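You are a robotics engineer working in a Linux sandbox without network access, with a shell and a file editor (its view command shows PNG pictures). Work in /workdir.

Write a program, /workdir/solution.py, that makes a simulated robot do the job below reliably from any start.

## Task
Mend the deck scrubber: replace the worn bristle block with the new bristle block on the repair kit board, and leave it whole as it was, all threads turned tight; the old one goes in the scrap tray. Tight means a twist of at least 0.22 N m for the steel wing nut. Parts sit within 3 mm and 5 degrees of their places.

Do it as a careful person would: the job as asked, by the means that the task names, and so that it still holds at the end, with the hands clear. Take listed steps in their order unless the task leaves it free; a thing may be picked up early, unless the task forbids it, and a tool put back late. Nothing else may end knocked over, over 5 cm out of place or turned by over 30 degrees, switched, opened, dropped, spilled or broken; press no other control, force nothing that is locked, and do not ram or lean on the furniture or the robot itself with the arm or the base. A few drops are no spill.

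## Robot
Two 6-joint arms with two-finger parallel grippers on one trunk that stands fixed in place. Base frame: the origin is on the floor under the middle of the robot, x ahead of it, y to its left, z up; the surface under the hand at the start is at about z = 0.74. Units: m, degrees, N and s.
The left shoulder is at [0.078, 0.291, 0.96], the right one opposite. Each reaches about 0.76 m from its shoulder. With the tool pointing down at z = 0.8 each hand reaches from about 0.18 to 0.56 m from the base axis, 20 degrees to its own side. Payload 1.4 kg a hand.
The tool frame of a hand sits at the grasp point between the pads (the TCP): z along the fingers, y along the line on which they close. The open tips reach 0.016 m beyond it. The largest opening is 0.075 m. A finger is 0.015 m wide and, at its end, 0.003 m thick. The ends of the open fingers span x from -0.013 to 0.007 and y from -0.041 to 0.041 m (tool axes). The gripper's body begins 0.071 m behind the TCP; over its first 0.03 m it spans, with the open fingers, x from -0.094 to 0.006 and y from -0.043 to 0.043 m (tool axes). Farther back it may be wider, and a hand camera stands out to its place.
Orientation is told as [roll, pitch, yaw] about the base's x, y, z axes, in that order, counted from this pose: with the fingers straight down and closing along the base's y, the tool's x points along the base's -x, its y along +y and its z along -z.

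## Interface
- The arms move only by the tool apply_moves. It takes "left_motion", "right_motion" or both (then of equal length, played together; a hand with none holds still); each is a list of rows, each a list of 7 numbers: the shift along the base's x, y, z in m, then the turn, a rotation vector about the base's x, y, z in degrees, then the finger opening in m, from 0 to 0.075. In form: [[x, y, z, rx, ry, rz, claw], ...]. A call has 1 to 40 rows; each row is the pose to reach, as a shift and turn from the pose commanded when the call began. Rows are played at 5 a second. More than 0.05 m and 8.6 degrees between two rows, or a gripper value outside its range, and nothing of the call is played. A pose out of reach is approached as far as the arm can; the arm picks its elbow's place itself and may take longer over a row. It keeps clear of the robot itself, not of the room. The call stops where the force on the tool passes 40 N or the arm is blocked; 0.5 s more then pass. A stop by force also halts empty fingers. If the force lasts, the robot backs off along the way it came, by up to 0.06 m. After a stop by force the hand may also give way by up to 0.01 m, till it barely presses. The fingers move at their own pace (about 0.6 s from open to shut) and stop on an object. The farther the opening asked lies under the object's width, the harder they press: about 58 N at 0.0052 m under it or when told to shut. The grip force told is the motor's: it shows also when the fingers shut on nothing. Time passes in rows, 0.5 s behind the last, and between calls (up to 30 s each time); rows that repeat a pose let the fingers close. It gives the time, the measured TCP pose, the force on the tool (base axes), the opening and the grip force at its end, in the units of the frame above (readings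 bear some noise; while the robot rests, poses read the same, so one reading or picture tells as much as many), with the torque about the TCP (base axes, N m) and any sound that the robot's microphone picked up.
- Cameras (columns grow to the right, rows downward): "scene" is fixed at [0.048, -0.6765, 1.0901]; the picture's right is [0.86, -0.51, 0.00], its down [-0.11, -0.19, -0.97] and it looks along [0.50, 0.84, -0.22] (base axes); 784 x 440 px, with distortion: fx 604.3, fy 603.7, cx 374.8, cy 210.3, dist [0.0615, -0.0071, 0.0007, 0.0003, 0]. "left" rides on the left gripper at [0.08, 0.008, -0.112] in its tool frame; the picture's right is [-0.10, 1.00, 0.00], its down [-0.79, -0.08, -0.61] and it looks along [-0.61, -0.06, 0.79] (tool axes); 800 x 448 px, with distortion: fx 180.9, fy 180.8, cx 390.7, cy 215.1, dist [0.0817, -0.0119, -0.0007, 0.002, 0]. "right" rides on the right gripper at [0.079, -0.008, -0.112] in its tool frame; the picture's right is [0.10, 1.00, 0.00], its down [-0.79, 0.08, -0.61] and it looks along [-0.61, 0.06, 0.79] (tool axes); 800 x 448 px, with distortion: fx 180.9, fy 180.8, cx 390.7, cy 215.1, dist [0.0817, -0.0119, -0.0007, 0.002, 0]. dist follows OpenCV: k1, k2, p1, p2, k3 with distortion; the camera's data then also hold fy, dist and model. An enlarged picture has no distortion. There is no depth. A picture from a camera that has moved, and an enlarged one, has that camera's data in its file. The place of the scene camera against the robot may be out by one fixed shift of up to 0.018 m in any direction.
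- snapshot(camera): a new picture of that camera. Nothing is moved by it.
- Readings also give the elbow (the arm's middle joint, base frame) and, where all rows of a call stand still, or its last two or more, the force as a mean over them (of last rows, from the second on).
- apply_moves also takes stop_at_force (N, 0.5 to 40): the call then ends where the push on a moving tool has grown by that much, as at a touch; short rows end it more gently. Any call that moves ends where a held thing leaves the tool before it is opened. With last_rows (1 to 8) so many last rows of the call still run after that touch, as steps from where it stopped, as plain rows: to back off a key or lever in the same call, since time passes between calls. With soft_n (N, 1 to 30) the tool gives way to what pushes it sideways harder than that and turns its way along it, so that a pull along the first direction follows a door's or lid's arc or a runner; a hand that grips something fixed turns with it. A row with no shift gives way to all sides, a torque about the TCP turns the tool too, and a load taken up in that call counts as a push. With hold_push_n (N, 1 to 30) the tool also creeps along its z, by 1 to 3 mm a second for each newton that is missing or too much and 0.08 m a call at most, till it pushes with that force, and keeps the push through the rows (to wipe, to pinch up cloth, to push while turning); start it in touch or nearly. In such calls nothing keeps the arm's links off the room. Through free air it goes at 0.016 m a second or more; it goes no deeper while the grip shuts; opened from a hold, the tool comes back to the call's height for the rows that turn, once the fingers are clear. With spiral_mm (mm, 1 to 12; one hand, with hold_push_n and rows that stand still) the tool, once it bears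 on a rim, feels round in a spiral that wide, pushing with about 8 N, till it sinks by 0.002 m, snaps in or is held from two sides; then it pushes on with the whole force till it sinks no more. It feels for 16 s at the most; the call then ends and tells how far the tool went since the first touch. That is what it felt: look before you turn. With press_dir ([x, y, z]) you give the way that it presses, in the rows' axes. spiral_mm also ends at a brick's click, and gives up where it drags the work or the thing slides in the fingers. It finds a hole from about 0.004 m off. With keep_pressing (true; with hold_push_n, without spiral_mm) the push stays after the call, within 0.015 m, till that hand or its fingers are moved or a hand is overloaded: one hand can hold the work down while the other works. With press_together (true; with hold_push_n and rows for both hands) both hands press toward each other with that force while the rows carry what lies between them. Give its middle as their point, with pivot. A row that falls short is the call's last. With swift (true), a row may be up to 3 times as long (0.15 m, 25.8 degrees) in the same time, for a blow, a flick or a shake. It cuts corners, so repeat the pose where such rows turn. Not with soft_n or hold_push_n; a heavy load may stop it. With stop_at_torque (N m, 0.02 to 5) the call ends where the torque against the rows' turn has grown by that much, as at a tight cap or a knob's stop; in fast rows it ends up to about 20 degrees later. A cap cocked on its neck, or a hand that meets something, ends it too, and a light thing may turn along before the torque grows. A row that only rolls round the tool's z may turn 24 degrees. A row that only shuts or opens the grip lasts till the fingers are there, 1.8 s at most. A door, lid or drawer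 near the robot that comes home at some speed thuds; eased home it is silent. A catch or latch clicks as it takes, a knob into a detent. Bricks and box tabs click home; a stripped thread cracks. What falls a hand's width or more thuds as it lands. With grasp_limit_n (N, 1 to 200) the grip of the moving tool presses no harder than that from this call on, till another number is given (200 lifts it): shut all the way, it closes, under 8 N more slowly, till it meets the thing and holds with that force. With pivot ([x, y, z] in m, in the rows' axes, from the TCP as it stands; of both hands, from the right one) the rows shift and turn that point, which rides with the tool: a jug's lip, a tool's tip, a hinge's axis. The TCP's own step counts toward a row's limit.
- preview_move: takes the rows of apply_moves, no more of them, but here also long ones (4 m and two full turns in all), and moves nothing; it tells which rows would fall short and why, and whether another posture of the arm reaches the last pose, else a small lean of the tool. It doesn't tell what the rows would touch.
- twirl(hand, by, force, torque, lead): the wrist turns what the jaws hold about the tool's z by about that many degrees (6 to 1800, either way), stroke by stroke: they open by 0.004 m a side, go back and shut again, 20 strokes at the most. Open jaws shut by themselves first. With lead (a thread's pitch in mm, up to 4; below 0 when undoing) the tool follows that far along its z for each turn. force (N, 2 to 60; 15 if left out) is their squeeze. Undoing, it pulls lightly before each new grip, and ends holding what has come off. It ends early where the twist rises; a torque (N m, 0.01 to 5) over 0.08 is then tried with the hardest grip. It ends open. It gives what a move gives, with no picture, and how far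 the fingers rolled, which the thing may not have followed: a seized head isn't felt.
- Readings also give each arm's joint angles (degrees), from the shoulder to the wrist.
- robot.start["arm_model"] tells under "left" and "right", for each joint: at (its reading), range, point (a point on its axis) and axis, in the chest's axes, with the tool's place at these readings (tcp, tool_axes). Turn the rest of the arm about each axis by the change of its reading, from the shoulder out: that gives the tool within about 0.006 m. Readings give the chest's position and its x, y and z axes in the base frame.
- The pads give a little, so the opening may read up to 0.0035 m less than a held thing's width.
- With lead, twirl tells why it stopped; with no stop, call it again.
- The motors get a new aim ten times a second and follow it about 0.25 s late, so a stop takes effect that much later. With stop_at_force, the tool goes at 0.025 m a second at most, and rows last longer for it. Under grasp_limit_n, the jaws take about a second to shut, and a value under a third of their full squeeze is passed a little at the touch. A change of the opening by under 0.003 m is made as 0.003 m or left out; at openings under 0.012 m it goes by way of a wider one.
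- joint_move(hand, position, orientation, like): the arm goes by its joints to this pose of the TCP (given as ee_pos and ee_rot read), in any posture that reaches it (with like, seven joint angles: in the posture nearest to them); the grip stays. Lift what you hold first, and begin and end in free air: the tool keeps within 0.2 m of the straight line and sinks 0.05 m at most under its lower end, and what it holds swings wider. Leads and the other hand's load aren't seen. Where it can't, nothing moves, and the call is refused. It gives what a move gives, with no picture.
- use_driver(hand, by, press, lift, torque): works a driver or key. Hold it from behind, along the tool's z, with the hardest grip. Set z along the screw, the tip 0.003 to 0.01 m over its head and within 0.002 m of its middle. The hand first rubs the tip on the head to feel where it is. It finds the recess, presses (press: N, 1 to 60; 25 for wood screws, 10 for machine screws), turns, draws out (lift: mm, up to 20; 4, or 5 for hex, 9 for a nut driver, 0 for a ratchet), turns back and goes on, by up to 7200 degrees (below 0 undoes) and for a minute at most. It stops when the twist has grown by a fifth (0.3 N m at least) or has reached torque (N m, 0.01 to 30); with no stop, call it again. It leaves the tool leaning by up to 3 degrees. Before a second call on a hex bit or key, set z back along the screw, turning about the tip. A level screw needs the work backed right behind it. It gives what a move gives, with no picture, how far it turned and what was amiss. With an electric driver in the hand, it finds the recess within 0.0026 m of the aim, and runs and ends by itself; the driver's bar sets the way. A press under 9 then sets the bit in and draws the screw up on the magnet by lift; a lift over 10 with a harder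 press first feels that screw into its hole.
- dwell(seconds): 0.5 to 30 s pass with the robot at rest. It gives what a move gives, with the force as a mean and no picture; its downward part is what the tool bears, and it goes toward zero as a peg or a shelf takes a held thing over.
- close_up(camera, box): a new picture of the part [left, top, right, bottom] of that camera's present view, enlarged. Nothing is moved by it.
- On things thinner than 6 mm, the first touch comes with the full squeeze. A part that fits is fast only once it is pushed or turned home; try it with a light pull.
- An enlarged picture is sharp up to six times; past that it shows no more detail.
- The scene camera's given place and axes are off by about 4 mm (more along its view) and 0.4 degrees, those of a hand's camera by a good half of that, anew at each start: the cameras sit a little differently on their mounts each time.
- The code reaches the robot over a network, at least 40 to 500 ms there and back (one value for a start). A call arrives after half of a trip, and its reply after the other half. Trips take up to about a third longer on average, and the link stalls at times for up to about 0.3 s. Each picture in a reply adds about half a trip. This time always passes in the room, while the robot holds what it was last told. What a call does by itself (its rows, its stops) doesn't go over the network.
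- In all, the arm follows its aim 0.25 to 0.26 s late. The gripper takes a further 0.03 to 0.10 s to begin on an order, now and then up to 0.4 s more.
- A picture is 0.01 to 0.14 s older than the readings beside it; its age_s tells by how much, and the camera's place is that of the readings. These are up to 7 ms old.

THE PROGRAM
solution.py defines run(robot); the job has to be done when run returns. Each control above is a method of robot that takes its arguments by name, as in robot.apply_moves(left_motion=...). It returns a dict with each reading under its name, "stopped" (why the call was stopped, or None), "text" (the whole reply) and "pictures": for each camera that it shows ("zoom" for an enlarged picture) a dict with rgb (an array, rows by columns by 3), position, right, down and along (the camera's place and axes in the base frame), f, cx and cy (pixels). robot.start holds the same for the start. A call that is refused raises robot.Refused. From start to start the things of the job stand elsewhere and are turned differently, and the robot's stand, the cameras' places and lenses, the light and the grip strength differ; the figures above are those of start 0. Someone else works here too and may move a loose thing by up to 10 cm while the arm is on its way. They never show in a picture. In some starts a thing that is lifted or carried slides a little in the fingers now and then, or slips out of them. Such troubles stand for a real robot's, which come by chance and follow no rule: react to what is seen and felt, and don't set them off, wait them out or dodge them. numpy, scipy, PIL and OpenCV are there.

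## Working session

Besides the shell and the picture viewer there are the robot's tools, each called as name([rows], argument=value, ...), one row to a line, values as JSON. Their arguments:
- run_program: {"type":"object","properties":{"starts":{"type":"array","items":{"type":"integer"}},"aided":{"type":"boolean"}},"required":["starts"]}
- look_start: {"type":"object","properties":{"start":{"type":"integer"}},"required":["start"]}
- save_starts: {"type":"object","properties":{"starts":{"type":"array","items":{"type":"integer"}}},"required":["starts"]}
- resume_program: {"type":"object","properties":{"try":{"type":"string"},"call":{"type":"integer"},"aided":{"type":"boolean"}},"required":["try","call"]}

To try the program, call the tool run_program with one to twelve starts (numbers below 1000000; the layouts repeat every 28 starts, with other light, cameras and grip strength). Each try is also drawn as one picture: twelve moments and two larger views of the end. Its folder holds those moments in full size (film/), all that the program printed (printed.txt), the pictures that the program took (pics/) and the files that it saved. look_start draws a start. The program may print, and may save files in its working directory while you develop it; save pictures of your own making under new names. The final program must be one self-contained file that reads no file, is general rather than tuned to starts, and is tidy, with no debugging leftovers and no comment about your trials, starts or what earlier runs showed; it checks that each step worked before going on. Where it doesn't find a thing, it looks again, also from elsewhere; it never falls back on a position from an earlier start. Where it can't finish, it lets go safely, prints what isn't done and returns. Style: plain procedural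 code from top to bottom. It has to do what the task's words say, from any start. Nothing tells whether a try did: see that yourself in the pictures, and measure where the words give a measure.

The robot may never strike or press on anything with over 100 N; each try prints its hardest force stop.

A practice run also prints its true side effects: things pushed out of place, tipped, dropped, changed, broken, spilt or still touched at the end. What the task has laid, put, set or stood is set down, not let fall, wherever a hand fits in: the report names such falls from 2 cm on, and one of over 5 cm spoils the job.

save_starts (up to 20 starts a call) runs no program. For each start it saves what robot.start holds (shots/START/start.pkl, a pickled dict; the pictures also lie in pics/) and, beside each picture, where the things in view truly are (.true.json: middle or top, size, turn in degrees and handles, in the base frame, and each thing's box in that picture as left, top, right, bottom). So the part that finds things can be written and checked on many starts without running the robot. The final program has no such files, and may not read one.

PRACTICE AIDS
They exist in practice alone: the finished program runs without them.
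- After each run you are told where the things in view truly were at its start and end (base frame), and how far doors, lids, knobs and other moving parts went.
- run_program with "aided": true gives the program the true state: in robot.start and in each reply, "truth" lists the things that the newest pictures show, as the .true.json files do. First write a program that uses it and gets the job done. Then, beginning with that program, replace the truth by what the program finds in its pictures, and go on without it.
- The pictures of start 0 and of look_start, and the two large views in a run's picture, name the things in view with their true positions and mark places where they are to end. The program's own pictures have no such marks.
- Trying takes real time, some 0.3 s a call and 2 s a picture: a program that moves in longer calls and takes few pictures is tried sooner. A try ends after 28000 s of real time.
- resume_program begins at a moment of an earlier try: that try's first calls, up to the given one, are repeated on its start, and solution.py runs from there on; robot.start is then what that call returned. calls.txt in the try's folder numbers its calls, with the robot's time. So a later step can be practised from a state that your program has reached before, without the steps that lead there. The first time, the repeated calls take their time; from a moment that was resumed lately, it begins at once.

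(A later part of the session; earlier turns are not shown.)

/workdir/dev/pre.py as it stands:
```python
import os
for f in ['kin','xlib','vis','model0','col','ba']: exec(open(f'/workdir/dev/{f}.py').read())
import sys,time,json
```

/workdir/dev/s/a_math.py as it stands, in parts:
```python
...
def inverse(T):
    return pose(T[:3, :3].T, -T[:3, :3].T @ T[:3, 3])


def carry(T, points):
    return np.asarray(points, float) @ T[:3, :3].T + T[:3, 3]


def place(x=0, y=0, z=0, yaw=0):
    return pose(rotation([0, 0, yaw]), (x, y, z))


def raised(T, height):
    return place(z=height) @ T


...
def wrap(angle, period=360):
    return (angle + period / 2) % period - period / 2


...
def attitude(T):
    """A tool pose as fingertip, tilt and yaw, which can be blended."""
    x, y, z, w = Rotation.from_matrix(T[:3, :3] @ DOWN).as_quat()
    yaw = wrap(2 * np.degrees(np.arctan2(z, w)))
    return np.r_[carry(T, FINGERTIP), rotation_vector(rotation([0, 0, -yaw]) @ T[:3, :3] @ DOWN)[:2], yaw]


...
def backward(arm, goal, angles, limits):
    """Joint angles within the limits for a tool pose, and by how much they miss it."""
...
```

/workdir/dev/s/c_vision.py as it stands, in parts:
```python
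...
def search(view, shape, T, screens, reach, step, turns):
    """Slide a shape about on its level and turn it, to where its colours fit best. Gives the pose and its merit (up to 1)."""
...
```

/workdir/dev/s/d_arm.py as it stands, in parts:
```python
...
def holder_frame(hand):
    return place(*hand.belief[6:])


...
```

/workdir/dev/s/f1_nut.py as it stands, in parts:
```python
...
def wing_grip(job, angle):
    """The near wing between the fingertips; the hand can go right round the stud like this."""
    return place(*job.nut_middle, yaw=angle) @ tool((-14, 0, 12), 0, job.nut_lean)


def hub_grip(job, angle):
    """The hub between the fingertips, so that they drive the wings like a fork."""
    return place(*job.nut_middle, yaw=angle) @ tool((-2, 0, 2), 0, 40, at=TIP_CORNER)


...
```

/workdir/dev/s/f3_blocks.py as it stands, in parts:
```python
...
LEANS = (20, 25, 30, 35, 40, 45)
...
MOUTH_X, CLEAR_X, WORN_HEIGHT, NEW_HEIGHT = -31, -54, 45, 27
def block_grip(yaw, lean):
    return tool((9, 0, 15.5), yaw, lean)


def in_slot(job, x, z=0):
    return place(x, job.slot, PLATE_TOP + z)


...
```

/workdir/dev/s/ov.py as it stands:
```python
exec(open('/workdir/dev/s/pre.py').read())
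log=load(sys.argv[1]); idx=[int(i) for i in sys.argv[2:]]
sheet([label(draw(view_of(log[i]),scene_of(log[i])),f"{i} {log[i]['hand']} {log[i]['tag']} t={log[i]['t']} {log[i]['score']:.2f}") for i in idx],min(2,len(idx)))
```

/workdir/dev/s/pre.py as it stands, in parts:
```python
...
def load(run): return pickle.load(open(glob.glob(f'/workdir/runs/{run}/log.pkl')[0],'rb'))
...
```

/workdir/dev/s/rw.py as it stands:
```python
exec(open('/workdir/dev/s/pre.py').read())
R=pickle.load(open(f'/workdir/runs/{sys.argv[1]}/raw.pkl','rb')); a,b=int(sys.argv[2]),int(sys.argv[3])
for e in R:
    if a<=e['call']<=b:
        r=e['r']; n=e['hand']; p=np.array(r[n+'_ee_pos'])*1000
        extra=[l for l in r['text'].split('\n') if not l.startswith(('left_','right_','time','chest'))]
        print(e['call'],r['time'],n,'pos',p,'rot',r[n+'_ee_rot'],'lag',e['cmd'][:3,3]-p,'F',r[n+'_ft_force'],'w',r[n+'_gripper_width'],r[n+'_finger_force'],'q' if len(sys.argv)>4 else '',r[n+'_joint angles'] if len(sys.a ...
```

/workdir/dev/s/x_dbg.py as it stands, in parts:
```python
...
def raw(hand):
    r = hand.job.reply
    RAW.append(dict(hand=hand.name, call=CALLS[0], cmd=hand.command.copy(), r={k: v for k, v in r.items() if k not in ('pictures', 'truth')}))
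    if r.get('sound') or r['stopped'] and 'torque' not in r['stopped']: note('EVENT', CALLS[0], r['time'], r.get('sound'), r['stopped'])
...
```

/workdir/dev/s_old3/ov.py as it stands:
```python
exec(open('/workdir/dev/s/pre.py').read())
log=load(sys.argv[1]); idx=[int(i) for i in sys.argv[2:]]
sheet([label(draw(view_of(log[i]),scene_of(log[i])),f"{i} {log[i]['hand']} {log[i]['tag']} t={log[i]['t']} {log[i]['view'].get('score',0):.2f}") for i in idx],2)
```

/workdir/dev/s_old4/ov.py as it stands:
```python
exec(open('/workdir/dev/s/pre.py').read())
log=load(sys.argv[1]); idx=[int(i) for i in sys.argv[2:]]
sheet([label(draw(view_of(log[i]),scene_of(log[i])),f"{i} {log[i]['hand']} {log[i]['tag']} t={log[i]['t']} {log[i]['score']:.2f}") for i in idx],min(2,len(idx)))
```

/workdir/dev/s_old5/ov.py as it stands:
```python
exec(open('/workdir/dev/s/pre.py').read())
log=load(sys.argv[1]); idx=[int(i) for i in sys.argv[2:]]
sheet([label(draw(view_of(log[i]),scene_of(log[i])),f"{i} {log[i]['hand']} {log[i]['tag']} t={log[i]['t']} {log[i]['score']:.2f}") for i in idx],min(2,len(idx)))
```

```bash
cd /workdir/dev/s; python3 ov.py 037_start4 85 86 87 90; cp /tmp/m.png /tmp/m1.png; sed -n '/===== fit_new_block/,/^home t 664/p' /workdir/runs/037_start24/notes.txt | grep -v 'merit' | cut -c1-150 | head -64;  python3 rw.py 037_start24 350 372 q | cut -c1-260
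```

```text
===== fit_new_block 524.1
look right [-1.87 -1.21 -0.65  1.35  0.65  0.3 ] [0.29 0.58 0.59] 467
      #111 c349 t530
see new block [ -16.25 -181.96    0.32   -0.18    0.48 -104.98] 0.65
      #112 c349 t530
plan 0 30 None
see new block [  -5.11 -190.18    9.71   -0.75    1.31 -104.73] 0.61
      #113 c352 t536
BLOCKED [  5.86  -6.44 -27.65   0.83   3.21  -0.32] time: 537.3 left_ee_pos: [0.2825, 0.3248, 0.9736] left_ee_rot: [-0.7, -7.7, 1.6] left_ft_force: [-
TROUBLE the right hand does not get where it has to go 538.1
CHECKPOINT trouble354 call 354 t 538.1
look right [3.39 0.21 2.57 0.22 0.23 0.47] [0.57 0.56 0.57] 443
      #114 c357 t542
see new block [ -16.1  -182.22    0.71   -0.11    0.47 -104.82] 0.64
      #115 c357 t542
plan 0 20 None
see new block [  -4.25 -191.44   11.37    0.84   -0.1  -104.68] 0.59
      #116 c360 t548
BLOCKED [  9.95  -6.03 -16.58   0.85   0.16  -0.39] time: 549.0 left_ee_pos: [0.2826, 0.3248, 0.9736] left_ee_rot: [-0.7, -7.7, 1.6] left_ft_force: [-
TROUBLE the right hand does not get where it has to go 549.8
CHECKPOINT trouble362 call 362 t 549.8
look right [ 3.21 -2.4  -3.45  1.38  0.77  0.41] [0.53 0.54 0.54] 448
      #117 c365 t553
see new block [ -15.6  -181.63   -1.05    0.25    0.28 -104.92] 0.62
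      #118 c365 t553
plan 0 20 None
see new block [ -13.97 -186.49   -2.16    0.68    1.12 -104.58] 0.72
      #119 c368 t559
see new block [ -12.15 -187.52   -2.66    1.24    1.12 -104.52] 0.72
      #120 c370 t561
   descend [ -4.72   1.2  -23.08]
MISSED t 565.1 tip [  -9.36 -197.96   35.7 ] yaw -105.0 lag [  4.36  -1.6  -27.35] F [-10.36   4.65  35.7 ] w 47.4 0.2  
plan 0 20 None
see new block [   7.73 -199.74    0.4     0.64    0.83  -95.92] 0.64
      #121 c377 t569
plan 90 20 -30.0
see new block [   3.23 -193.98   -1.58    1.59    0.87  -95.71] 0.63
      #122 c380 t574
see new block [   3.73 -194.43   -0.34   -0.3     3.07  -95.31] 0.87
      #123 c382 t575
   descend [ 1.66 -0.2   0.13]
see new block [   3.9  -193.81   -1.28   -0.28    2.6   -95.34] 0.79
      #124 c387 t581
   held new block [-0.02  2.01 -0.46  0.44 -0.39 -0.06] all [-0.02  2.01 -0.46  0.44 -0.39 -0.06] w 59.2 at [   3.9  -193.81   -1.28] 0.79
see new block [   1.33 -192.26   22.19    0.12    0.81  -95.61] 0.81
      #125 c389 t583
   held new block [ 0.03  0.05  0.09  0.15 -0.   -0.19] all [ 0.01  2.06 -0.36  0.59 -0.39 -0.25] w 59.2 at [   1.33 -192.26   22.19] 0.81
see new block [   2.26 -193.85   26.26    0.25    0.09  -95.7 ] 0.81
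      #126 c391 t584
   held new block [ 0.    0.03 -0.05 -0.04  0.04  0.05] all [ 0.01  2.09 -0.42  0.55 -0.35 -0.2 ] w 59.2 at [   2.26 -193.85   26.26] 0.81
see new block [  -3.43 -195.15   25.7     0.07   -0.46  -89.08] 0.8
      #127 c393 t586
   held new block [-0.01 -0.    0.    0.01 -0.06 -0.04] all [ 0.01  2.08 -0.41  0.55 -0.42 -0.24] w 59.2 at [  -3.43 -195.15   25.7 ] 0.8
see new block [  -9.46 -195.82   30.15    0.5    -1.06  -74.04] 0.79
      #128 c396 t588
   held new block [ 0.02  0.07 -0.1  -0.13 -0.08 -0.08] all [ 0.02  2.15 -0.52  0.42 -0.49 -0.32] w 59.2 at [  -9.46 -195.82   30.15] 0.79
see new block [ -20.21 -198.57   27.4     0.79   -1.06  -59.43] 0.79
      #129 c399 t591
   held new block [ 0.09 -0.11  0.14  0.02 -0.14 -0.18] all [ 0.11  2.04 -0.38  0.44 -0.63 -0.5 ] w 59.2 at [ -20.21 -198.57   27.4 ] 0.79
see new block [ -28.48 -200.97   27.98    0.78   -0.83  -44.83] 0.69
      #130 c402 t593
   held new block [-0.01  0.17 -0.21 -0.07 -0.01 -0.04] all [ 0.11  2.21 -0.59  0.38 -0.65 -0.55] w 59.2 at [ -28.48 -200.97   27.98] 0.69
see new block [ -37.09 -205.28   26.59    1.22   -0.63  -29.88] 0.63
      #131 c405 t596
350 535.2 right pos [ 544.5 -123.   869.4] rot [2.4, -29.5, -62.6] lag [ 1.93 -0.02  1.71] F [-8.5, -6.1, -2.2] w 0.0477 0.0 q [24.9, 59.7, 0.0, 40.4, 75.7, 119.3, 85.8] right joints allow a turn about the tool's z of: [30.0, -20.0]
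351 536.0 right pos [ 563.6 -116.4  873.6] rot [4.5, -29.5, -63.9] lag [-2.53 -1.4  -2.47] F [-4.8, -1.4, 0.5] w 0.0477 0.3 q [24.6, 70.1, 0.0, 19.1, 84.8, 119.3, 85.8] right joints allow a turn about the tool's z of: [30.0, 0.0]
353 537.3 right pos [ 566.5 -115.2  870.5] rot [5.0, -29.5, -64.2] lag [  8.96  -0.49 -28.03] F [-2.7, -1.4, 0.6] w 0.0477 0.0 q [24.6, 71.0, 0.0, 18.0, 84.6, 119.3, 85.8] right hand out of reach, approached as far as the arm can: row 1 (row 1: joint 4 at its 
354 538.1 right pos [ 562.3 -117.2  871.8] rot [4.1, -29.5, -63.8] lag [1.3 0.8 1.8] F [-3.5, -1.9, -0.5] w 0.0477 0.2 q [24.6, 69.7, 0.0, 20.2, 84.4, 119.3, 85.8] right joints allow a turn about the tool's z of: [30.0, 0.0]
355 541.3 right pos [ 569.3 -122.6  942. ] rot [-1.7, -26.9, 21.4] lag [6.84 5.55 0.55] F [3.2, 1.2, 1.6] w 0.0477 0.0 q [19.6, 49.7, 0.0, 43.7, 59.6, 90.8, -1.6] right joints allow a turn about the tool's z of: [120.0, -120.0]
356 542.1 right pos [ 576.8 -118.9  940.4] rot [-1.7, -27.1, 21.5] lag [6.95 4.51 2.13] F [-11.5, -3.5, -3.0] w 0.0477 0.1 q [19.7, 53.3, 0.0, 37.6, 62.1, 90.8, -1.6] right joints allow a turn about the tool's z of: [120.0, -120.0]
358 547.0 right pos [ 538.5 -132.6  866.7] rot [-0.4, -19.8, -61.7] lag [7.84 4.7  3.63] F [9.0, 3.9, -0.8] w 0.0477 0.1 q [21.0, 61.5, 0.0, 36.4, 79.9, 109.7, 82.4] right joints allow a turn about the tool's z of: [30.0, -10.0]
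359 547.7 right pos [ 560.3 -124.9  870.1] rot [3.2, -20.3, -63.0] lag [0.99 2.26 0.35] F [-4.2, -1.7, -0.7] w 0.0477 0.0 q [20.9, 69.1, 0.0, 20.7, 84.5, 109.7, 82.4] right hand out of reach, approached as far as the arm can: row 1 (row 1: joint 4 at its end (
361 549.0 right pos [ 564.6 -124.   859.9] rot [3.4, -20.3, -63.2] lag [ 11.53   2.55 -16.62] F [0.3, 0.3, -1.1] w 0.0477 0.0 q [20.8, 72.3, 0.0, 16.7, 85.2, 109.7, 82.4] right hand out of reach, approached as far as the arm can: row 1 (row 1: joint 4 at its e
362 549.8 right pos [ 558.9 -125.9  866.4] rot [2.6, -20.2, -62.8] lag [1.4  0.99 3.7 ] F [5.6, 1.9, -1.3] w 0.0477 0.1 q [20.9, 69.4, 0.0, 21.0, 84.6, 109.7, 82.4] right joints allow a turn about the tool's z of: [30.0, 0.0]
363 552.6 right pos [ 570.  -122.   939.3] rot [-2.4, -26.4, 20.5] lag [11.83  5.26  0.86] F [-8.7, -3.2, -2.0] w 0.0477 0.0 q [19.9, 50.8, 0.0, 42.1, 60.6, 92.1, -0.5] right joints allow a turn about the tool's z of: [120.0, -120.0]
364 553.4 right pos [ 569.8 -121.9  939.3] rot [-2.4, -26.4, 20.5] lag [12.03  5.16  0.86] F [0.1, 0.1, 1.0] w 0.0477 0.1 q [19.9, 50.8, 0.0, 42.2, 60.6, 92.1, -0.5] right joints allow a turn about the tool's z of: [120.0, -120.0]
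366 558.2 right pos [ 537.5 -129.5  870.4] rot [-0.1, -19.6, -62.6] lag [12.63  4.49  1.11] F [-8.3, -3.4, -1.0] w 0.0477 0.0 q [21.3, 61.7, 0.0, 35.1, 81.1, 109.5, 83.5] right joints allow a turn about the tool's z of: [30.0, -10.0]
367 559.2 right pos [ 554.7 -122.9  870.2] rot [2.5, -19.9, -63.5] lag [2.99 0.6  1.46] F [-5.9, -2.7, -0.3] w 0.0477 0.1 q [21.3, 68.3, 0.0, 22.3, 84.9, 109.5, 83.5] right joints allow a turn about the tool's z of: [30.0, 0.0]
369 560.8 right pos [ 549.2 -130.1  827. ] rot [-0.9, -19.3, -62.6] lag [13.56  5.13  5.42] F [10.6, 5.2, -2.0] w 0.0477 0.1 q [20.7, 68.1, 0.0, 32.5, 78.0, 109.3, 83.2] right joints allow a turn about the tool's z of: [30.0, -10.0]
371 562.4 right pos [ 554.6 -126.3  817.7] rot [2.1, -19.1, -62.7] lag [14.28  5.6  -5.76] F [1.9, 1.7, 14.1] w 0.0474 0.1 q [20.7, 64.5, 0.0, 41.6, 69.3, 108.7, 82.3] right joints allow a turn about the tool's z of: [30.0, -20.0]
372 564.0 right pos [ 564.6 -123.3  810.6] rot [4.6, -19.4, -63.6] lag [  8.38   3.92 -19.66] F [-5.9, -2.3, 27.5] w 0.0474 0.1 q [20.6, 64.9, 0.0, 42.6, 65.5, 108.7, 82.3] right joints allow a turn about the tool's z of: [30.0, -20.0]
```

View /tmp/m1.png

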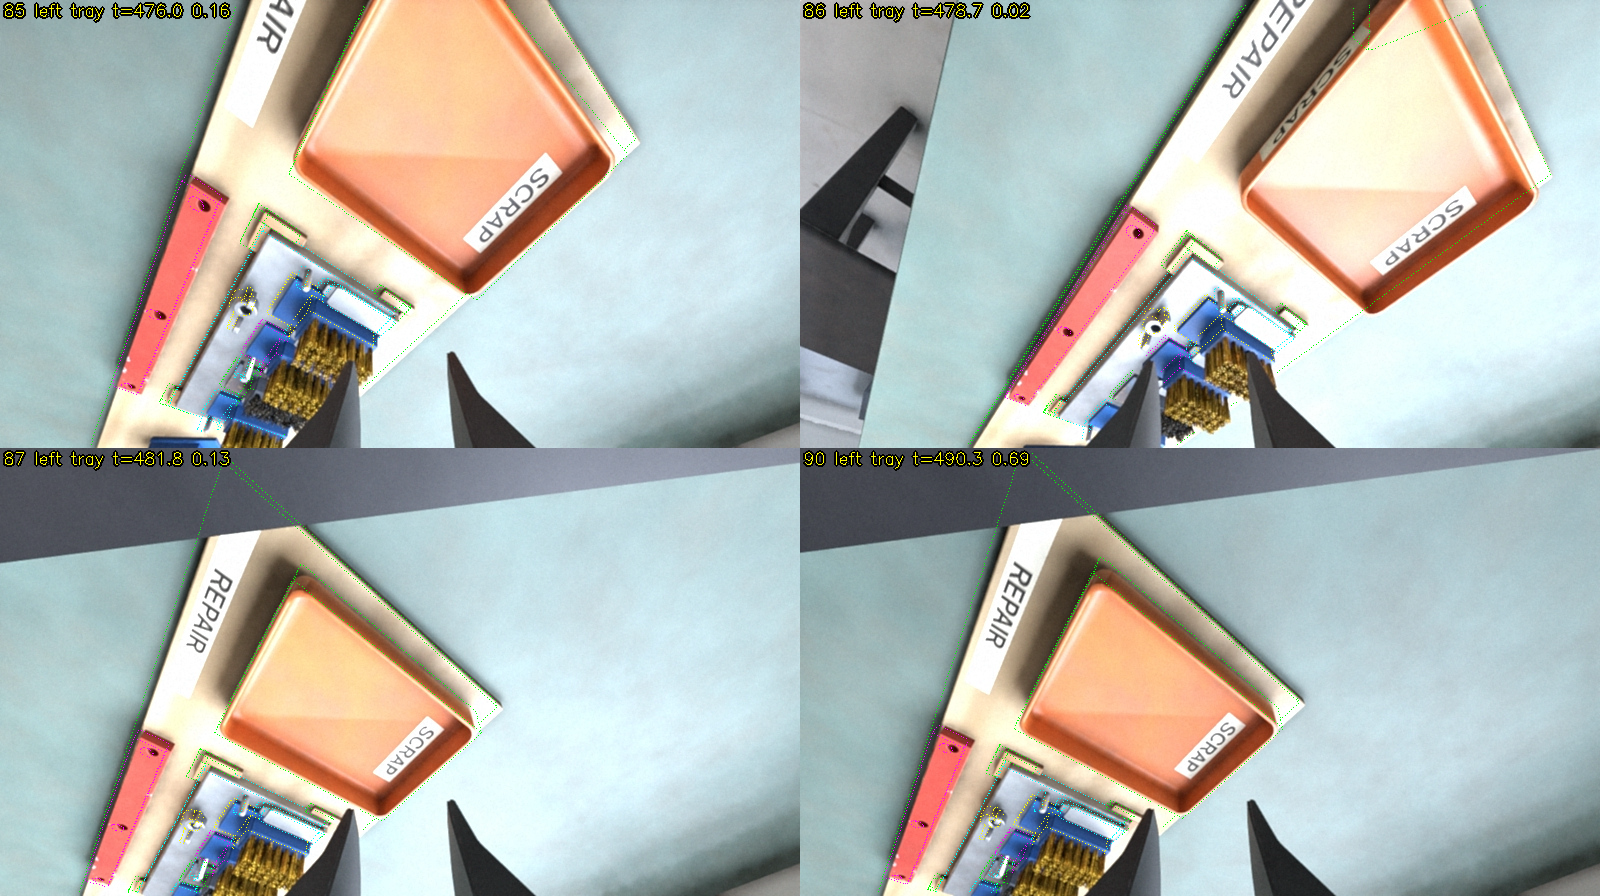

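```bash
cd /workdir/dev/s; python3 rw.py 037_start24 614 640 q | cut -c1-200; python3 - <<'E'
exec(open('/workdir/dev/s/pre.py').read())
import pickle
for d in sorted(glob.glob('/workdir/runs/037_*')):
    R=pickle.load(open(d+'/raw.pkl','rb'))
    out=[]
    for n in ('left','right'):
        L=np.array([e['cmd'][:3,3]-np.array(e['r'][n+'_ee_pos'])*1000 for e in R if e['hand']==n and e['r'][n+'_gripper_width']>0.012 and e['r'][n+'_finger_force']<3])
        el=np.array([e['r'][n+'_joint angles'][3] for e in R if e['hand']==n])
        out.append('%s lat p50 %.1f p90 %.1f  elbow min %.0f p5 %.0f'%(n,*np.percentile(np.linalg.norm(L[:,:2],axis=1),[50,90]),el.min(),np.percentile(el,5)))
    print(d[-7:],' | '.join(out))
job,_=pickle.load(open('/workdir/runs/037_start24/cp_nut_on.pkl','rb'))
print(job.right.arm.limits, job.right.belief, job.left.belief)
E
```

```text
614 795.3 right pos [450.4  15.8 840.1] rot [2.7, -7.4, -48.7] lag [11.73  4.87  1.01] F [-2.4, -1.7, -2.8] w 0.0127 0.1 q [36.3, 56.5, 0.0, 52.2, 68.0, 97.1, 84.7] right joints allow a turn about the
615 796.0 right pos [437.6  12.1 862.5] rot [0.0, -7.2, -47.8] lag [12.39  3.39  0.36] F [6.6, 4.4, -0.4] w 0.0127 0.1 q [36.9, 55.9, 0.0, 48.1, 75.4, 97.2, 84.6] right joints allow a turn about the t
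616 801.4 right pos [436.8   2.2 863.6] rot [-3.2, -7.6, 123.1] lag [11.62  5.96  0.99] F [-5.0, -4.5, -1.6] w 0.0127 0.1 q [41.5, 49.2, 0.0, 60.1, 66.4, 83.0, -81.2] right joints allow a turn about t
617 802.2 right pos [437.7   2.9 865. ] rot [-3.4, -7.6, 123.1] lag [10.72  5.26 -0.41] F [-4.5, -3.6, 0.5] w 0.0127 0.0 q [41.4, 49.2, 0.0, 59.8, 66.5, 83.0, -81.2] right joints allow a turn about th
619 803.8 right pos [439.4   1.3 841.8] rot [-3.7, -7.2, 126.3] lag [11.72  5.16 -1.49] F [1.9, 2.4, 1.6] w 0.0127 0.1 q [41.3, 49.7, 0.0, 64.3, 61.6, 83.2, -84.5] right joints allow a turn about the 
621 806.0 right pos [444.9   6.  826.4] rot [-1.7, -6.9, 126.2] lag [11.15  4.03 -0.84] F [-6.7, -5.8, 0.2] w 0.0127 0.0 q [41.3, 55.1, 0.0, 58.0, 64.6, 83.3, -84.6] right joints allow a turn about th
622 807.1 right pos [446.6   6.  822.9] rot [-0.1, -7.0, 125.4] lag [13.62  4.2  -8.09] F [-7.3, -4.1, 7.8] w 0.0127 0.0 q [41.1, 57.8, 0.0, 53.6, 67.8, 83.0, -84.3] right joints allow a turn about th
623 808.3 right pos [446.7   6.  822.9] rot [-0.1, -7.0, 125.4] lag [13.52  4.2  -8.09] F [-7.5, -3.0, 8.1] w 0.0127 0.0 q [41.1, 57.8, 0.0, 53.6, 67.8, 83.0, -84.3] right joints allow a turn about th
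624 809.1 right pos [440.2  -0.3 838.5] rot [-3.1, -7.1, 126.1] lag [11.66  6.52  1.27] F [6.6, 5.3, -0.5] w 0.0127 0.2 q [41.1, 50.5, 0.0, 63.7, 62.1, 83.3, -84.6] right joints allow a turn about the
625 809.9 right pos [439.7  -0.4 838.5] rot [-3.1, -7.0, 126.1] lag [12.13  6.24  1.28] F [5.6, 4.5, -0.3] w 0.0127 0.0 q [41.1, 50.4, 0.0, 63.8, 62.1, 83.3, -84.5] right joints allow a turn about the
627 812.0 right pos [445.7   4.7 830.6] rot [-1.8, -7.0, 126.0] lag [10.42  5.28 -2.22] F [-6.3, -4.0, -0.7] w 0.0127 0.0 q [41.1, 54.7, 0.0, 57.7, 65.3, 83.2, -84.7] right joints allow a turn about t
628 813.2 right pos [448.8   6.1 816.4] rot [-0.5, -6.9, 125.6] lag [11.49  5.05 -1.64] F [-7.3, -5.7, 0.5] w 0.0127 0.0 q [41.0, 58.2, 0.0, 54.2, 66.4, 83.1, -84.5] right joints allow a turn about th
629 814.6 right pos [449.8   7.4 816.6] rot [-0.4, -6.8, 125.7] lag [10.49  3.75 -1.84] F [-6.5, -4.9, -1.0] w 0.0028 50.9 q [41.0, 58.8, 0.0, 53.2, 67.0, 83.3, -84.6] right joints allow a turn about 
630 823.0 right pos [433.8  35.3 815.7] rot [-4.7, -6.6, -54.5] lag [10.    3.16 -0.89] F [-7.0, -5.6, -0.5] w 0.0031 51.1 q [39.0, 70.0, 0.0, 31.8, 83.3, 96.3, 94.0] right joints allow a turn about t
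631 824.4 right pos [431.6  33.  813.8] rot [-5.3, -6.6, -54.4] lag [12.2   5.46  1.01] F [4.5, 3.3, 0.7] w 0.0133 0.0 q [38.9, 69.5, 0.0, 33.1, 83.1, 96.2, 93.9] right joints allow a turn about the t
632 825.7 right pos [438.2  38.1 838.1] rot [-2.9, -6.4, -54.2] lag [ 4.89 -0.15  0.1 ] F [4.0, 3.8, 0.1] w 0.0133 0.0 q [38.9, 69.5, 0.0, 27.5, 86.2, 96.2, 93.5] right joints allow a turn about the t
633 831.1 right pos [440.    2.3 839.1] rot [-3.4, -6.7, 126.2] lag [11.91  3.5   0.63] F [-0.7, -0.2, -2.1] w 0.0133 0.0 q [41.5, 50.5, 0.0, 63.5, 62.0, 83.7, -84.3] right joints allow a turn about t
635 833.2 right pos [445.    4.5 829.3] rot [-1.4, -7.1, 125.5] lag [11.1   4.45 -2.2 ] F [-7.6, -6.3, 0.0] w 0.0133 0.0 q [41.0, 55.1, 0.0, 57.3, 65.6, 83.0, -84.2] right joints allow a turn about th
636 834.3 right pos [449.8   5.4 814.9] rot [-0.4, -7.0, 125.1] lag [10.47  5.03 -1.  ] F [-6.9, -4.7, 0.5] w 0.0133 0.0 q [40.8, 58.5, 0.0, 54.0, 66.4, 83.0, -84.3] right joints allow a turn about th
637 835.7 right pos [450.6   5.7 814.4] rot [-0.3, -7.0, 125.1] lag [ 9.67  4.73 -0.5 ] F [-5.5, -4.0, 0.0] w 0.0028 50.7 q [40.8, 58.9, 0.0, 53.3, 66.7, 83.0, -84.3] right joints allow a turn about t
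638 843.3 right pos [433.6  35.7 814.6] rot [-4.8, -6.3, -54.5] lag [10.14  2.02 -0.64] F [6.1, 5.0, 1.7] w 0.0034 50.4 q [38.9, 70.3, 0.0, 31.5, 83.4, 96.0, 93.9] right joints allow a turn about the 
639 844.7 right pos [432.4  34.8 815.5] rot [-5.6, -6.4, -54.4] lag [11.34  2.92 -1.54] F [-6.3, -5.1, 1.3] w 0.0133 0.0 q [39.0, 71.8, 0.0, 28.3, 85.9, 96.0, 94.0] right joints allow a turn about the
640 845.9 right pos [434.7  35.  835.1] rot [-4.0, -6.3, -52.9] lag [8.37 2.22 2.28] F [5.8, 5.6, -0.8] w 0.0133 0.0 q [38.9, 69.4, 0.0, 28.5, 86.3, 96.2, 92.2] right joints allow a turn about the too
start12 left lat p50 1.2 p90 2.4  elbow min 48 p5 53 | right lat p50 1.5 p90 2.6  elbow min 19 p5 46
start14 left lat p50 1.5 p90 2.6  elbow min 46 p5 58 | right lat p50 3.1 p90 3.7  elbow min 17 p5 29
start15 left lat p50 1.2 p90 2.2  elbow min 45 p5 54 | right lat p50 1.4 p90 2.8  elbow min 17 p5 41
start17 left lat p50 1.0 p90 1.8  elbow min 36 p5 44 | right lat p50 0.8 p90 1.6  elbow min 51 p5 54
start19 left lat p50 0.7 p90 1.5  elbow min 52 p5 56 | right lat p50 0.7 p90 2.0  elbow min 58 p5 67
start20 left lat p50 2.6 p90 3.6  elbow min 44 p5 58 | right lat p50 1.1 p90 1.8  elbow min 50 p5 59
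start21 left lat p50 1.0 p90 1.8  elbow min 55 p5 64 | right lat p50 1.7 p90 4.0  elbow min 16 p5 33
start24 left lat p50 2.5 p90 3.7  elbow min 34 p5 39 | right lat p50 4.6 p90 14.1  elbow min 17 p5 37
_start3 left lat p50 1.6 p90 2.5  elbow min 34 p5 53 | right lat p50 1.1 p90 2.1  elbow min 18 p5 52
_start4 left lat p50 2.7 p90 3.8  elbow min 41 p5 52 | right lat p50 1.0 p90 1.7  elbow min 45 p5 57
_start5 left lat p50 3.5 p90 4.8  elbow min 50 p5 54 | right lat p50 1.0 p90 1.8  elbow min 32 p5 49
_start6 left lat p50 1.1 p90 2.0  elbow min 44 p5 53 | right lat p50 1.2 p90 2.4  elbow min 16 p5 37
[[-148.  173.]
 [ -88.  118.]
 [   2.  175.]
 [ -88.   88.]
 [   2.  178.]
 [-118.  118.]] [  0.     0.14   1.27  -0.75   0.89  -2.13 440.73  18.7  744.78  44.34] [  0.     0.32  -0.6   -3.1   -0.05  -1.95 457.8   16.93 747.85  45.32]
```

```bash
cd /workdir/dev/s; python3 - <<'E'
exec(open('/workdir/dev/s/pre.py').read())
import pickle,collections
for d in sorted(glob.glob('/workdir/runs/037_*')):
    R=pickle.load(open(d+'/raw.pkl','rb'))
    for i,e in enumerate(R):
        t=e['r']['text']
        extra=[l for l in t.split('\n') if not l.startswith(('left_','right_','time','chest')) and 'joints allow' not in l]
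        if extra and 'torque' not in ' '.join(extra): print(d[-7:],e['call'],e['hand'],' | '.join(extra)[:420])
E
```

```text
start14 427 right right hand out of reach, approached as far as the arm can: row 3 (row 3: the arm can't take that pose from this posture; short by 0.005 m and 0.0 degrees)
start14 431 right right hand out of reach, approached as far as the arm can: row 2 (row 2: the arm can't take that pose from this posture; short by 0.011 m and 0.0 degrees)
start15 678 left left hand out of reach, approached as far as the arm can: row 1 (row 1: the arm can't take that pose from this posture; short by 0.0 m and 3.0 degrees)
start15 721 left left hand out of reach, approached as far as the arm can: row 1 (row 1: the arm can't take that pose from this posture; short by 0.0 m and 4.0 degrees)
start17 272 left stopped in row 2 (left hand): the held thing left the tool; the commanded pose is now the measured one
start24 30 right right hand out of reach, approached as far as the arm can: row 1 (row 1: the arm can't take that pose from this posture; short by 0.0 m and 4.0 degrees)
start24 85 right right hand out of reach, approached as far as the arm can: row 1 (row 1: the arm can't take that pose from this posture; short by 0.0 m and 4.0 degrees)
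start24 348 right right hand out of reach, approached as far as the arm can: row 1 (row 1: the arm can't take that pose from this posture; short by 0.004 m and 0.0 degrees)
start24 353 right right hand out of reach, approached as far as the arm can: row 1 (row 1: joint 4 at its end (1 is at the shoulder); short by 0.031 m and 1.0 degrees)
start24 359 right right hand out of reach, approached as far as the arm can: row 1 (row 1: joint 4 at its end (1 is at the shoulder); short by 0.006 m and 0.0 degrees)
start24 361 right right hand out of reach, approached as far as the arm can: row 1 (row 1: joint 4 at its end (1 is at the shoulder); short by 0.021 m and 1.0 degrees)
start24 376 right right hand out of reach, approached as far as the arm can: row 2 (row 2: joint 4 at its end (1 is at the shoulder); short by 0.01 m and 0.0 degrees)
_start3 310 right right hand out of reach, approached as far as the arm can: row 1 (row 1: the arm can't take that pose from this posture; short by 0.005 m and 0.0 degrees)
_start6 30 left left hand out of reach, approached as far as the arm can: row 1 (row 1: the arm can't take that pose from this posture; short by 0.0 m and 4.0 degrees)
_start6 407 right right hand out of reach, approached as far as the arm can: row 6 (row 6: the arm can't take that pose from this posture; short by 0.011 m and 0.0 degrees)
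```

```bash
cd /workdir/dev/s; ls /workdir/shots | tr '\n' ' '; cat > t9.py <<'E'
exec(open('/workdir/dev/s/pre.py').read())
import pickle
def joints(hand, goal):
    T=holder_frame(hand)@goal
    seed=np.r_[hand.arm.rest[:5], np.clip(hand.side*attitude(T)[5]+30,-100,100)]
    q,m=backward(hand.arm,T,seed,hand.arm.limits+[-20,20]); return q-hand.belief[:6],m
for run in ('037_start21','037_start12','037_start24','037_start4'):
    job,_=pickle.load(open(f'/workdir/runs/{run}/cp_take_nut_off.pkl','rb'))
    print(run, job.right.belief[6:], job.left.belief[6:], job.nut_hand.name, job.nut_lean)
    for hand in job.hands:
        for lean in LEANS:
            print('  slot',hand.name,lean,[ '%.0f/%.0f'%tuple(joints(hand,in_slot(job,x,z)@block_grip(0,lean))[0][2:4]) for x,z in ((44,0),(36,60),(CLEAR_X,0),(CLEAR_X,55))])
    job.nut_middle=np.array([0,0,30.])
    h=job.nut_hand
    for a in (-98,-76,-45,0,45,65,76,83):
        print('  nut',a,'wing',joints(h,wing_grip(job,a))[0].round(),joints(h,raised(wing_grip(job,a),24))[0][2:4].round(),'hub',joints(h,hub_grip(job,a))[0].round(),joints(h,raised(hub_grip(job,a),24))[0][2:4].round())
E
python3 t9.py
```

```text
0 1 10 11 12 13 14 15 16 17 18 19 2 20 21 22 23 24 25 26 27 3 4 5 6 7 8 9 037_start21 [482.7   45.68 750.3    1.22] [449.8   55.86 744.57   0.04] left 7
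  slot left 20 ['64/37', '60/46', '95/24', '90/35']
  slot left 25 ['73/28', '70/37', '100/18', '96/28']
  slot left 30 ['81/19', '78/29', '106/11', '101/21']
  slot left 35 ['88/11', '85/21', '110/4', '107/15']
  slot left 40 ['94/2', '92/12', '115/-3', '112/8']
  slot left 45 ['99/-6', '98/4', '119/-11', '116/1']
  slot right 20 ['26/64', '15/76', '76/42', '70/51']
  slot right 25 ['42/51', '37/61', '83/34', '78/44']
  slot right 30 ['56/40', '52/49', '89/27', '84/36']
  slot right 35 ['66/30', '64/39', '95/19', '91/29']
  slot right 40 ['74/20', '72/29', '100/12', '97/22']
  slot right 45 ['82/11', '80/20', '105/4', '102/14']
  nut -98 wing [ 33.  50.  72.  49.  84. -63.] [70. 54.] hub [ 22.  44.  90.  29.  52. -70.] [88. 33.]
  nut -76 wing [ 33.  49.  72.  47.  85. -42.] [70. 51.] hub [ 24.  36. 105.   5.  60. -43.] [104.  10.]
  nut -45 wing [ 32.  49.  73.  45.  89. -11.] [70. 50.] hub [ 29.  31. 116. -12.  80. -11.] [115.  -7.]
  nut 0 wing [32. 49. 73. 46. 94. 33.] [70. 50.] hub [ 38.  34. 111.  -4. 114.  33.] [110.   1.]
  nut 45 wing [31. 50. 72. 51. 97. 78.] [70. 55.] hub [ 42.  49.  80.  43. 130.  88.] [78. 47.]
  nut 65 wing [31. 50. 72. 53. 97. 98.] [69. 58.] hub [ 42.  61.  57.  70. 128. 113.] [55. 74.]
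  nut 76 wing [ 31.  50.  72.  55.  97. 109.] [69. 59.] hub [ 41.  70.  41.  85. 125. 125.] [37. 89.]
  nut 83 wing [ 31.  50.  72.  56.  97. 116.] [69. 60.] hub [ 40.  78.  24.  97. 123. 132.] [ 13. 104.]
037_start12 [462.35  43.71 746.99   0.55] [469.4   65.71 744.45   0.55] left 7
  slot left 20 ['57/44', '54/53', '91/29', '86/39']
  slot left 25 ['67/34', '64/43', '97/22', '92/32']
  slot left 30 ['76/25', '73/34', '102/15', '98/25']
  slot left 35 ['83/16', '81/25', '108/8', '104/18']
  slot left 40 ['90/7', '88/17', '112/0', '109/11']
  slot left 45 ['96/-2', '95/8', '117/-8', '114/4']
  slot right 20 ['42/51', '35/61', '82/33', '77/43']
  slot right 25 ['55/40', '51/49', '88/26', '83/36']
  slot right 30 ['65/30', '62/39', '94/19', '90/29']
  slot right 35 ['74/21', '71/30', '99/13', '95/23']
  slot right 40 ['81/12', '79/21', '104/5', '101/16']
  slot right 45 ['87/3', '86/13', '109/-2', '106/8']
  nut -98 wing [ 31.  53.  66.  56.  81. -67.] [64. 60.] hub [ 20.  47.  84.  37.  49. -74.] [82. 41.]
  nut -76 wing [ 30.  53.  67.  54.  82. -45.] [64. 58.] hub [ 22.  39. 100.  12.  56. -47.] [99. 17.]
  nut -45 wing [ 30.  53.  67.  52.  86. -15.] [64. 56.] hub [ 27.  34. 112.  -7.  76. -14.] [111.  -2.]
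  nut 0 wing [29. 53. 67. 53. 91. 29.] [64. 57.] hub [ 36.  36. 108.   1. 110.  29.] [106.   5.]
  nut 45 wing [29. 53. 66. 57. 94. 74.] [64. 61.] hub [ 40.  51.  76.  47. 127.  83.] [74. 51.]
  nut 65 wing [29. 53. 66. 60. 94. 94.] [63. 64.] hub [ 39.  64.  52.  75. 126. 108.] [49. 79.]
  nut 76 wing [ 29.  53.  66.  61.  94. 105.] [63. 65.] hub [ 39.  74.  32.  92. 123. 121.] [27. 97.]
  nut 83 wing [ 29.  53.  66.  62.  94. 112.] [63. 66.] hub [ 38.  77.  27.  97. 121. 128.] [ 20. 103.]
037_start24 [442.2   17.23 748.4   44.59] [458.41  18.69 750.69  46.69] right 7
  slot left 20 ['41/70', '26/85', '46/72', '34/84']
  slot left 25 ['45/68', '32/81', '45/73', '33/85']
  slot left 30 ['47/66', '36/79', '43/74', '32/86']
  slot left 35 ['49/65', '39/78', '41/76', '29/89']
  slot left 40 ['50/64', '41/77', '38/79', '24/93']
  slot left 45 ['50/64', '42/76', '33/83', '18/97']
  slot right 20 ['49/47', '45/55', '93/26', '88/36']
  slot right 25 ['63/34', '60/43', '100/17', '96/27']
  slot right 30 ['73/23', '71/32', '107/8', '103/19']
  slot right 35 ['82/13', '81/22', '114/-1', '110/10']
  slot right 40 ['90/3', '89/12', '120/-11', '116/1']
  slot right 45 ['97/-7', '97/2', '125/-20', '122/-8']
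  nut -98 wing [39. 60. 53. 67. 96. 94.] [50. 71.] hub [ 49.  71.  38.  81. 128. 108.] [33. 86.]
  nut -76 wing [39. 59. 54. 64. 96. 72.] [50. 69.] hub [ 49.  53.  71.  47. 128.  80.] [69. 51.]
  nut -45 wing [39. 59. 54. 61. 94. 42.] [51. 65.] hub [ 47.  41.  97.  12. 117.  41.] [95. 16.]
  nut 0 wing [40. 59. 54. 59. 89. -3.] [51. 64.] hub [ 39.  36. 107.  -4.  85.  -2.] [106.   1.]
  nut 45 wing [ 40.  59.  54.  62.  84. -47.] [51. 66.] hub [ 32.  44.  91.  21.  56. -48.] [89. 25.]
  nut 65 wing [ 41.  59.  54.  64.  83. -67.] [50. 68.] hub [ 31.  52.  73.  45.  50. -74.] [71. 49.]
  nut 76 wing [ 41.  59.  53.  65.  82. -78.] [50. 70.] hub [ 30.  59.  59.  61.  49. -88.] [57. 65.]
  nut 83 wing [ 41.  60.  53.  66.  82. -85.] [50. 71.] hub [ 30.  65.  48.  72.  50. -97.] [45. 76.]
037_start4 [418.11  13.57 743.96  45.38] [446.49  16.25 749.2   47.39] right 7
  slot left 20 ['48/64', '38/77', '49/68', '40/79']
  slot left 25 ['50/63', '40/75', '48/69', '39/80']
  slot left 30 ['52/62', '43/74', '46/71', '36/82']
  slot left 35 ['53/61', '44/73', '44/73', '33/85']
  slot left 40 ['53/61', '45/73', '40/77', '29/89']
  slot left 45 ['53/61', '45/73', '35/81', '18/96']
  slot right 20 ['63/34', '60/43', '101/16', '96/27']
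  slot right 25 ['73/23', '71/32', '108/8', '104/18']
  slot right 30 ['83/13', '81/22', '114/-1', '110/10']
  slot right 35 ['91/3', '90/12', '121/-10', '117/1']
  slot right 40 ['98/-7', '97/2', '126/-20', '123/-8']
  slot right 45 ['104/-17', '104/-7', '132/-30', '129/-17']
  nut -98 wing [40. 53. 66. 55. 96. 95.] [63. 59.] hub [ 51.  62.  53.  69. 128. 109.] [51. 73.]
  nut -76 wing [40. 52. 66. 52. 96. 73.] [63. 56.] hub [ 51.  48.  80.  38. 129.  81.] [78. 42.]
  nut -45 wing [41. 52. 66. 49. 94. 42.] [64. 53.] hub [ 48.  37. 104.   3. 118.  42.] [102.   8.]
  nut 0 wing [41. 52. 67. 47. 89. -2.] [64. 51.] hub [ 40.  32. 114. -13.  86.  -2.] [113.  -9.]
  nut 45 wing [ 42.  52.  66.  50.  84. -46.] [64. 54.] hub [ 33.  39.  99.  11.  57. -48.] [97. 15.]
  nut 65 wing [ 42.  52.  66.  52.  83. -66.] [63. 56.] hub [ 32.  47.  83.  34.  50. -74.] [81. 38.]
  nut 76 wing [ 42.  53.  66.  53.  83. -77.] [63. 58.] hub [ 31.  53.  71.  49.  49. -88.] [69. 53.]
  nut 83 wing [ 42.  53.  66.  54.  82. -84.] [63. 58.] hub [ 32.  57.  62.  59.  50. -97.] [60. 63.]
```

```bash
cd /workdir/dev/s; cat > t10.py <<'E'
exec(open('/workdir/dev/s/pre.py').read())
import re,os
for d in sorted(glob.glob('/workdir/runs/03[467]_*')):
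    s=int(d.split('start')[1]); 
    if not os.path.exists(d+'/notes.txt'): continue
    N=open(d+'/notes.txt').read()
    tr={}
    for f in glob.glob(f'/workdir/shots/{s}/pics/*.true.json'):
        J=json.load(open(f)); J=J if isinstance(J,list) else J.get('things',J)
        for t in J: tr[t['name']]=t
    if s==1 and '034' in d: print({k:{a:b for a,b in v.items() if a in('centre','yaw','middle','top')} for k,v in tr.items()})
    m=re.search(r'see new block \[([^\]]*)\]',N); t=re.search(r'\ntray \[([^\]]*)\]',N)
    nut=[v for k,v in tr.items() if 'nut' in k][0]; nb=[v for k,v in tr.items() if 'new' in k]; ty=[v for k,v in tr.items() if 'tray' in k]
    yaw=45 if nut['centre'][1]<0.03 else 0
    H=inverse(place(nut['centre'][0]*1000,nut['centre'][1]*1000,749,yaw))
    print(d[-11:], 'new', nb and carry(H,np.array(nb[0]['centre'])*1000)[:2].round(), m and m.group(1).split()[:2], 'tray', ty and carry(H,np.array(ty[0]['centre'])*1000)[:2].round(), t and t.group(1).split()[:2])
E
python3 t10.py
```

```text
{'bristle block': {'centre': [0.51, -0.034, 0.787], 'yaw': -90.0}, 'clamp bar': {'centre': [0.476, 0.05, 0.772], 'yaw': -90.0}, 'steel wing nut': {'centre': [0.476, 0.05, 0.788], 'yaw': -90.0}, 'worn bristle block': {'centre': [0.51, 0.022, 0.778], 'yaw': -90.0}, 'scrap': {'top': [0.505, 0.285, 0.753], 'yaw': -90.0}, 'scrap tray': {'centre': [0.505, 0.285, 0.763], 'yaw': -90.0}, 'blue work t-shirt': {'centre': [0.457, -0.553, 0.784]}, 'scrubber holder': {'centre': [0.497, 0.05, 0.769], 'yaw': -90.0}, 'repair kit board': {'centre': [0.49, 0.05, 0.747], 'yaw': -90.0}}
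/034_start1 new [] None tray [ 29. 235.] ['11.', '229.']
034_start10 new [] None tray [ 29. 235.] ['11.', '231.']
034_start11 new [] None tray [ 29. 235.] None
/034_start2 new [] None tray [ 29. 235.] None
034_start20 new [] None tray [ 29. 235.] ['15.', '231.']
/034_start3 new [] None tray [ 29. 235.] None
/034_start4 new [] None tray [ 29. 235.] None
/034_start5 new [] None tray [ 29. 235.] None
/034_start6 new [] ['91.61', '-230.41'] tray [ 29. 235.] ['29.', '237.']
/034_start7 new [] None tray [ 29. 235.] ['15.', '223.']
/034_start8 new [] ['76.14', '-190.8'] tray [ 29. 235.] ['33.', '237.']
/034_start9 new [] None tray [ 29. 235.] None
/036_start1 new [] ['-39.9', '-218.65'] tray [ 29. 235.] ['27.', '237.']
036_start20 new [] ['-24.18', '-176.87'] tray [ 29. 235.] ['33.', '239.']
/036_start3 new [] ['-0.27', '-256.3'] tray [ 29. 235.] ['31.', '239.']
/036_start6 new [] None tray [ 29. 235.] None
037_start12 new [] ['40.34', '-252.64'] tray [ 29. 235.] ['23.', '233.']
037_start14 new [] ['82.46', '-251.4'] tray [ 29. 235.] ['27.', '239.']
037_start15 new [] ['111.98', '-232.91'] tray [ 29. 235.] ['23.', '239.']
037_start17 new [] None tray [ 29. 235.] None
037_start19 new [] None tray [ 29. 235.] None
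037_start20 new [] ['-23.67', '-177.5'] tray [ 29. 235.] ['33.', '237.']
037_start21 new [] ['86.88', '-276.31'] tray [ 29. 235.] ['25.', '237.']
037_start24 new [] ['-16.25', '-181.96'] tray [ 29. 235.] ['33.', '245.']
/037_start3 new [] ['-0.15', '-256.81'] tray [ 29. 235.] ['31.', '237.']
/037_start4 new [] ['1.75', '-214.26'] tray [ 29. 235.] ['33.', '237.']
/037_start5 new [] ['-8.75', '-207.72'] tray [ 29. 235.] ['27.', '239.']
/037_start6 new [] ['92.17', '-230.86'] tray [ 29. 235.] ['23.', '237.']
```

```bash
cd /workdir/dev/s; python3 - <<'E'
exec(open('/workdir/dev/s/pre.py').read())
for s in range(28):
    tr=[]
    for f in glob.glob(f'/workdir/shots/{s}/pics/*.true.json'):
        J=json.load(open(f)); J=J if isinstance(J,list) else J.get('things',J); tr+=J
    nut=[t for t in tr if 'nut' in t['name']][0]; yaw=45 if nut['centre'][1]<0.03 else 0
    H=inverse(place(nut['centre'][0]*1000,nut['centre'][1]*1000,749,yaw))
    c={tuple(np.r_[carry(H,np.array(t['centre'])*1000)[:2].round(),round(wrap(t['yaw']-yaw))]) for t in tr if t['name']=='bristle block' and carry(H,np.array(t['centre'])*1000)[1]<-130}
    print(s,'AB'[yaw>0],[tuple(map(int,k)) for k in c],end=' | ')
E
```

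```text
0 A [(66, -265, 134)] | 1 A [(-39, -218, 174)] | 2 A [(1, -210, -46)] | 3 B [(-1, -256, -43)] | 4 B [(1, -213, 125)] | 5 B [(-11, -206, -130)] | 6 A [(93, -229, 136)] | 7 A [(78, -195, 52)] | 8 A [(75, -190, -78)] | 9 B [(-16, -197, 158)] | 10 A [(91, -270, 95)] | 11 B [(10, -273, -112)] | 12 A [(42, -251, 115)] | 13 A [(110, -232, 124)] | 14 A [(83, -249, 172)] | 15 A [(113, -231, 32)] | 16 A [(90, -235, 51)] | 17 B [(-13, -219, -55)] | 18 A [(19, -248, 78)] | 19 A [(111, -232, 62)] | 20 B [(-24, -177, 179)] | 21 A [(86, -274, 55)] | 22 A [(-27, -250, 124)] | 23 A [(77, -202, -175)] | 24 B [(-16, -182, 165)] | 25 A [(73, -238, 74)] | 26 A [(51, -266, -38)] | 27 A [(89, -171, 102)] | 
```

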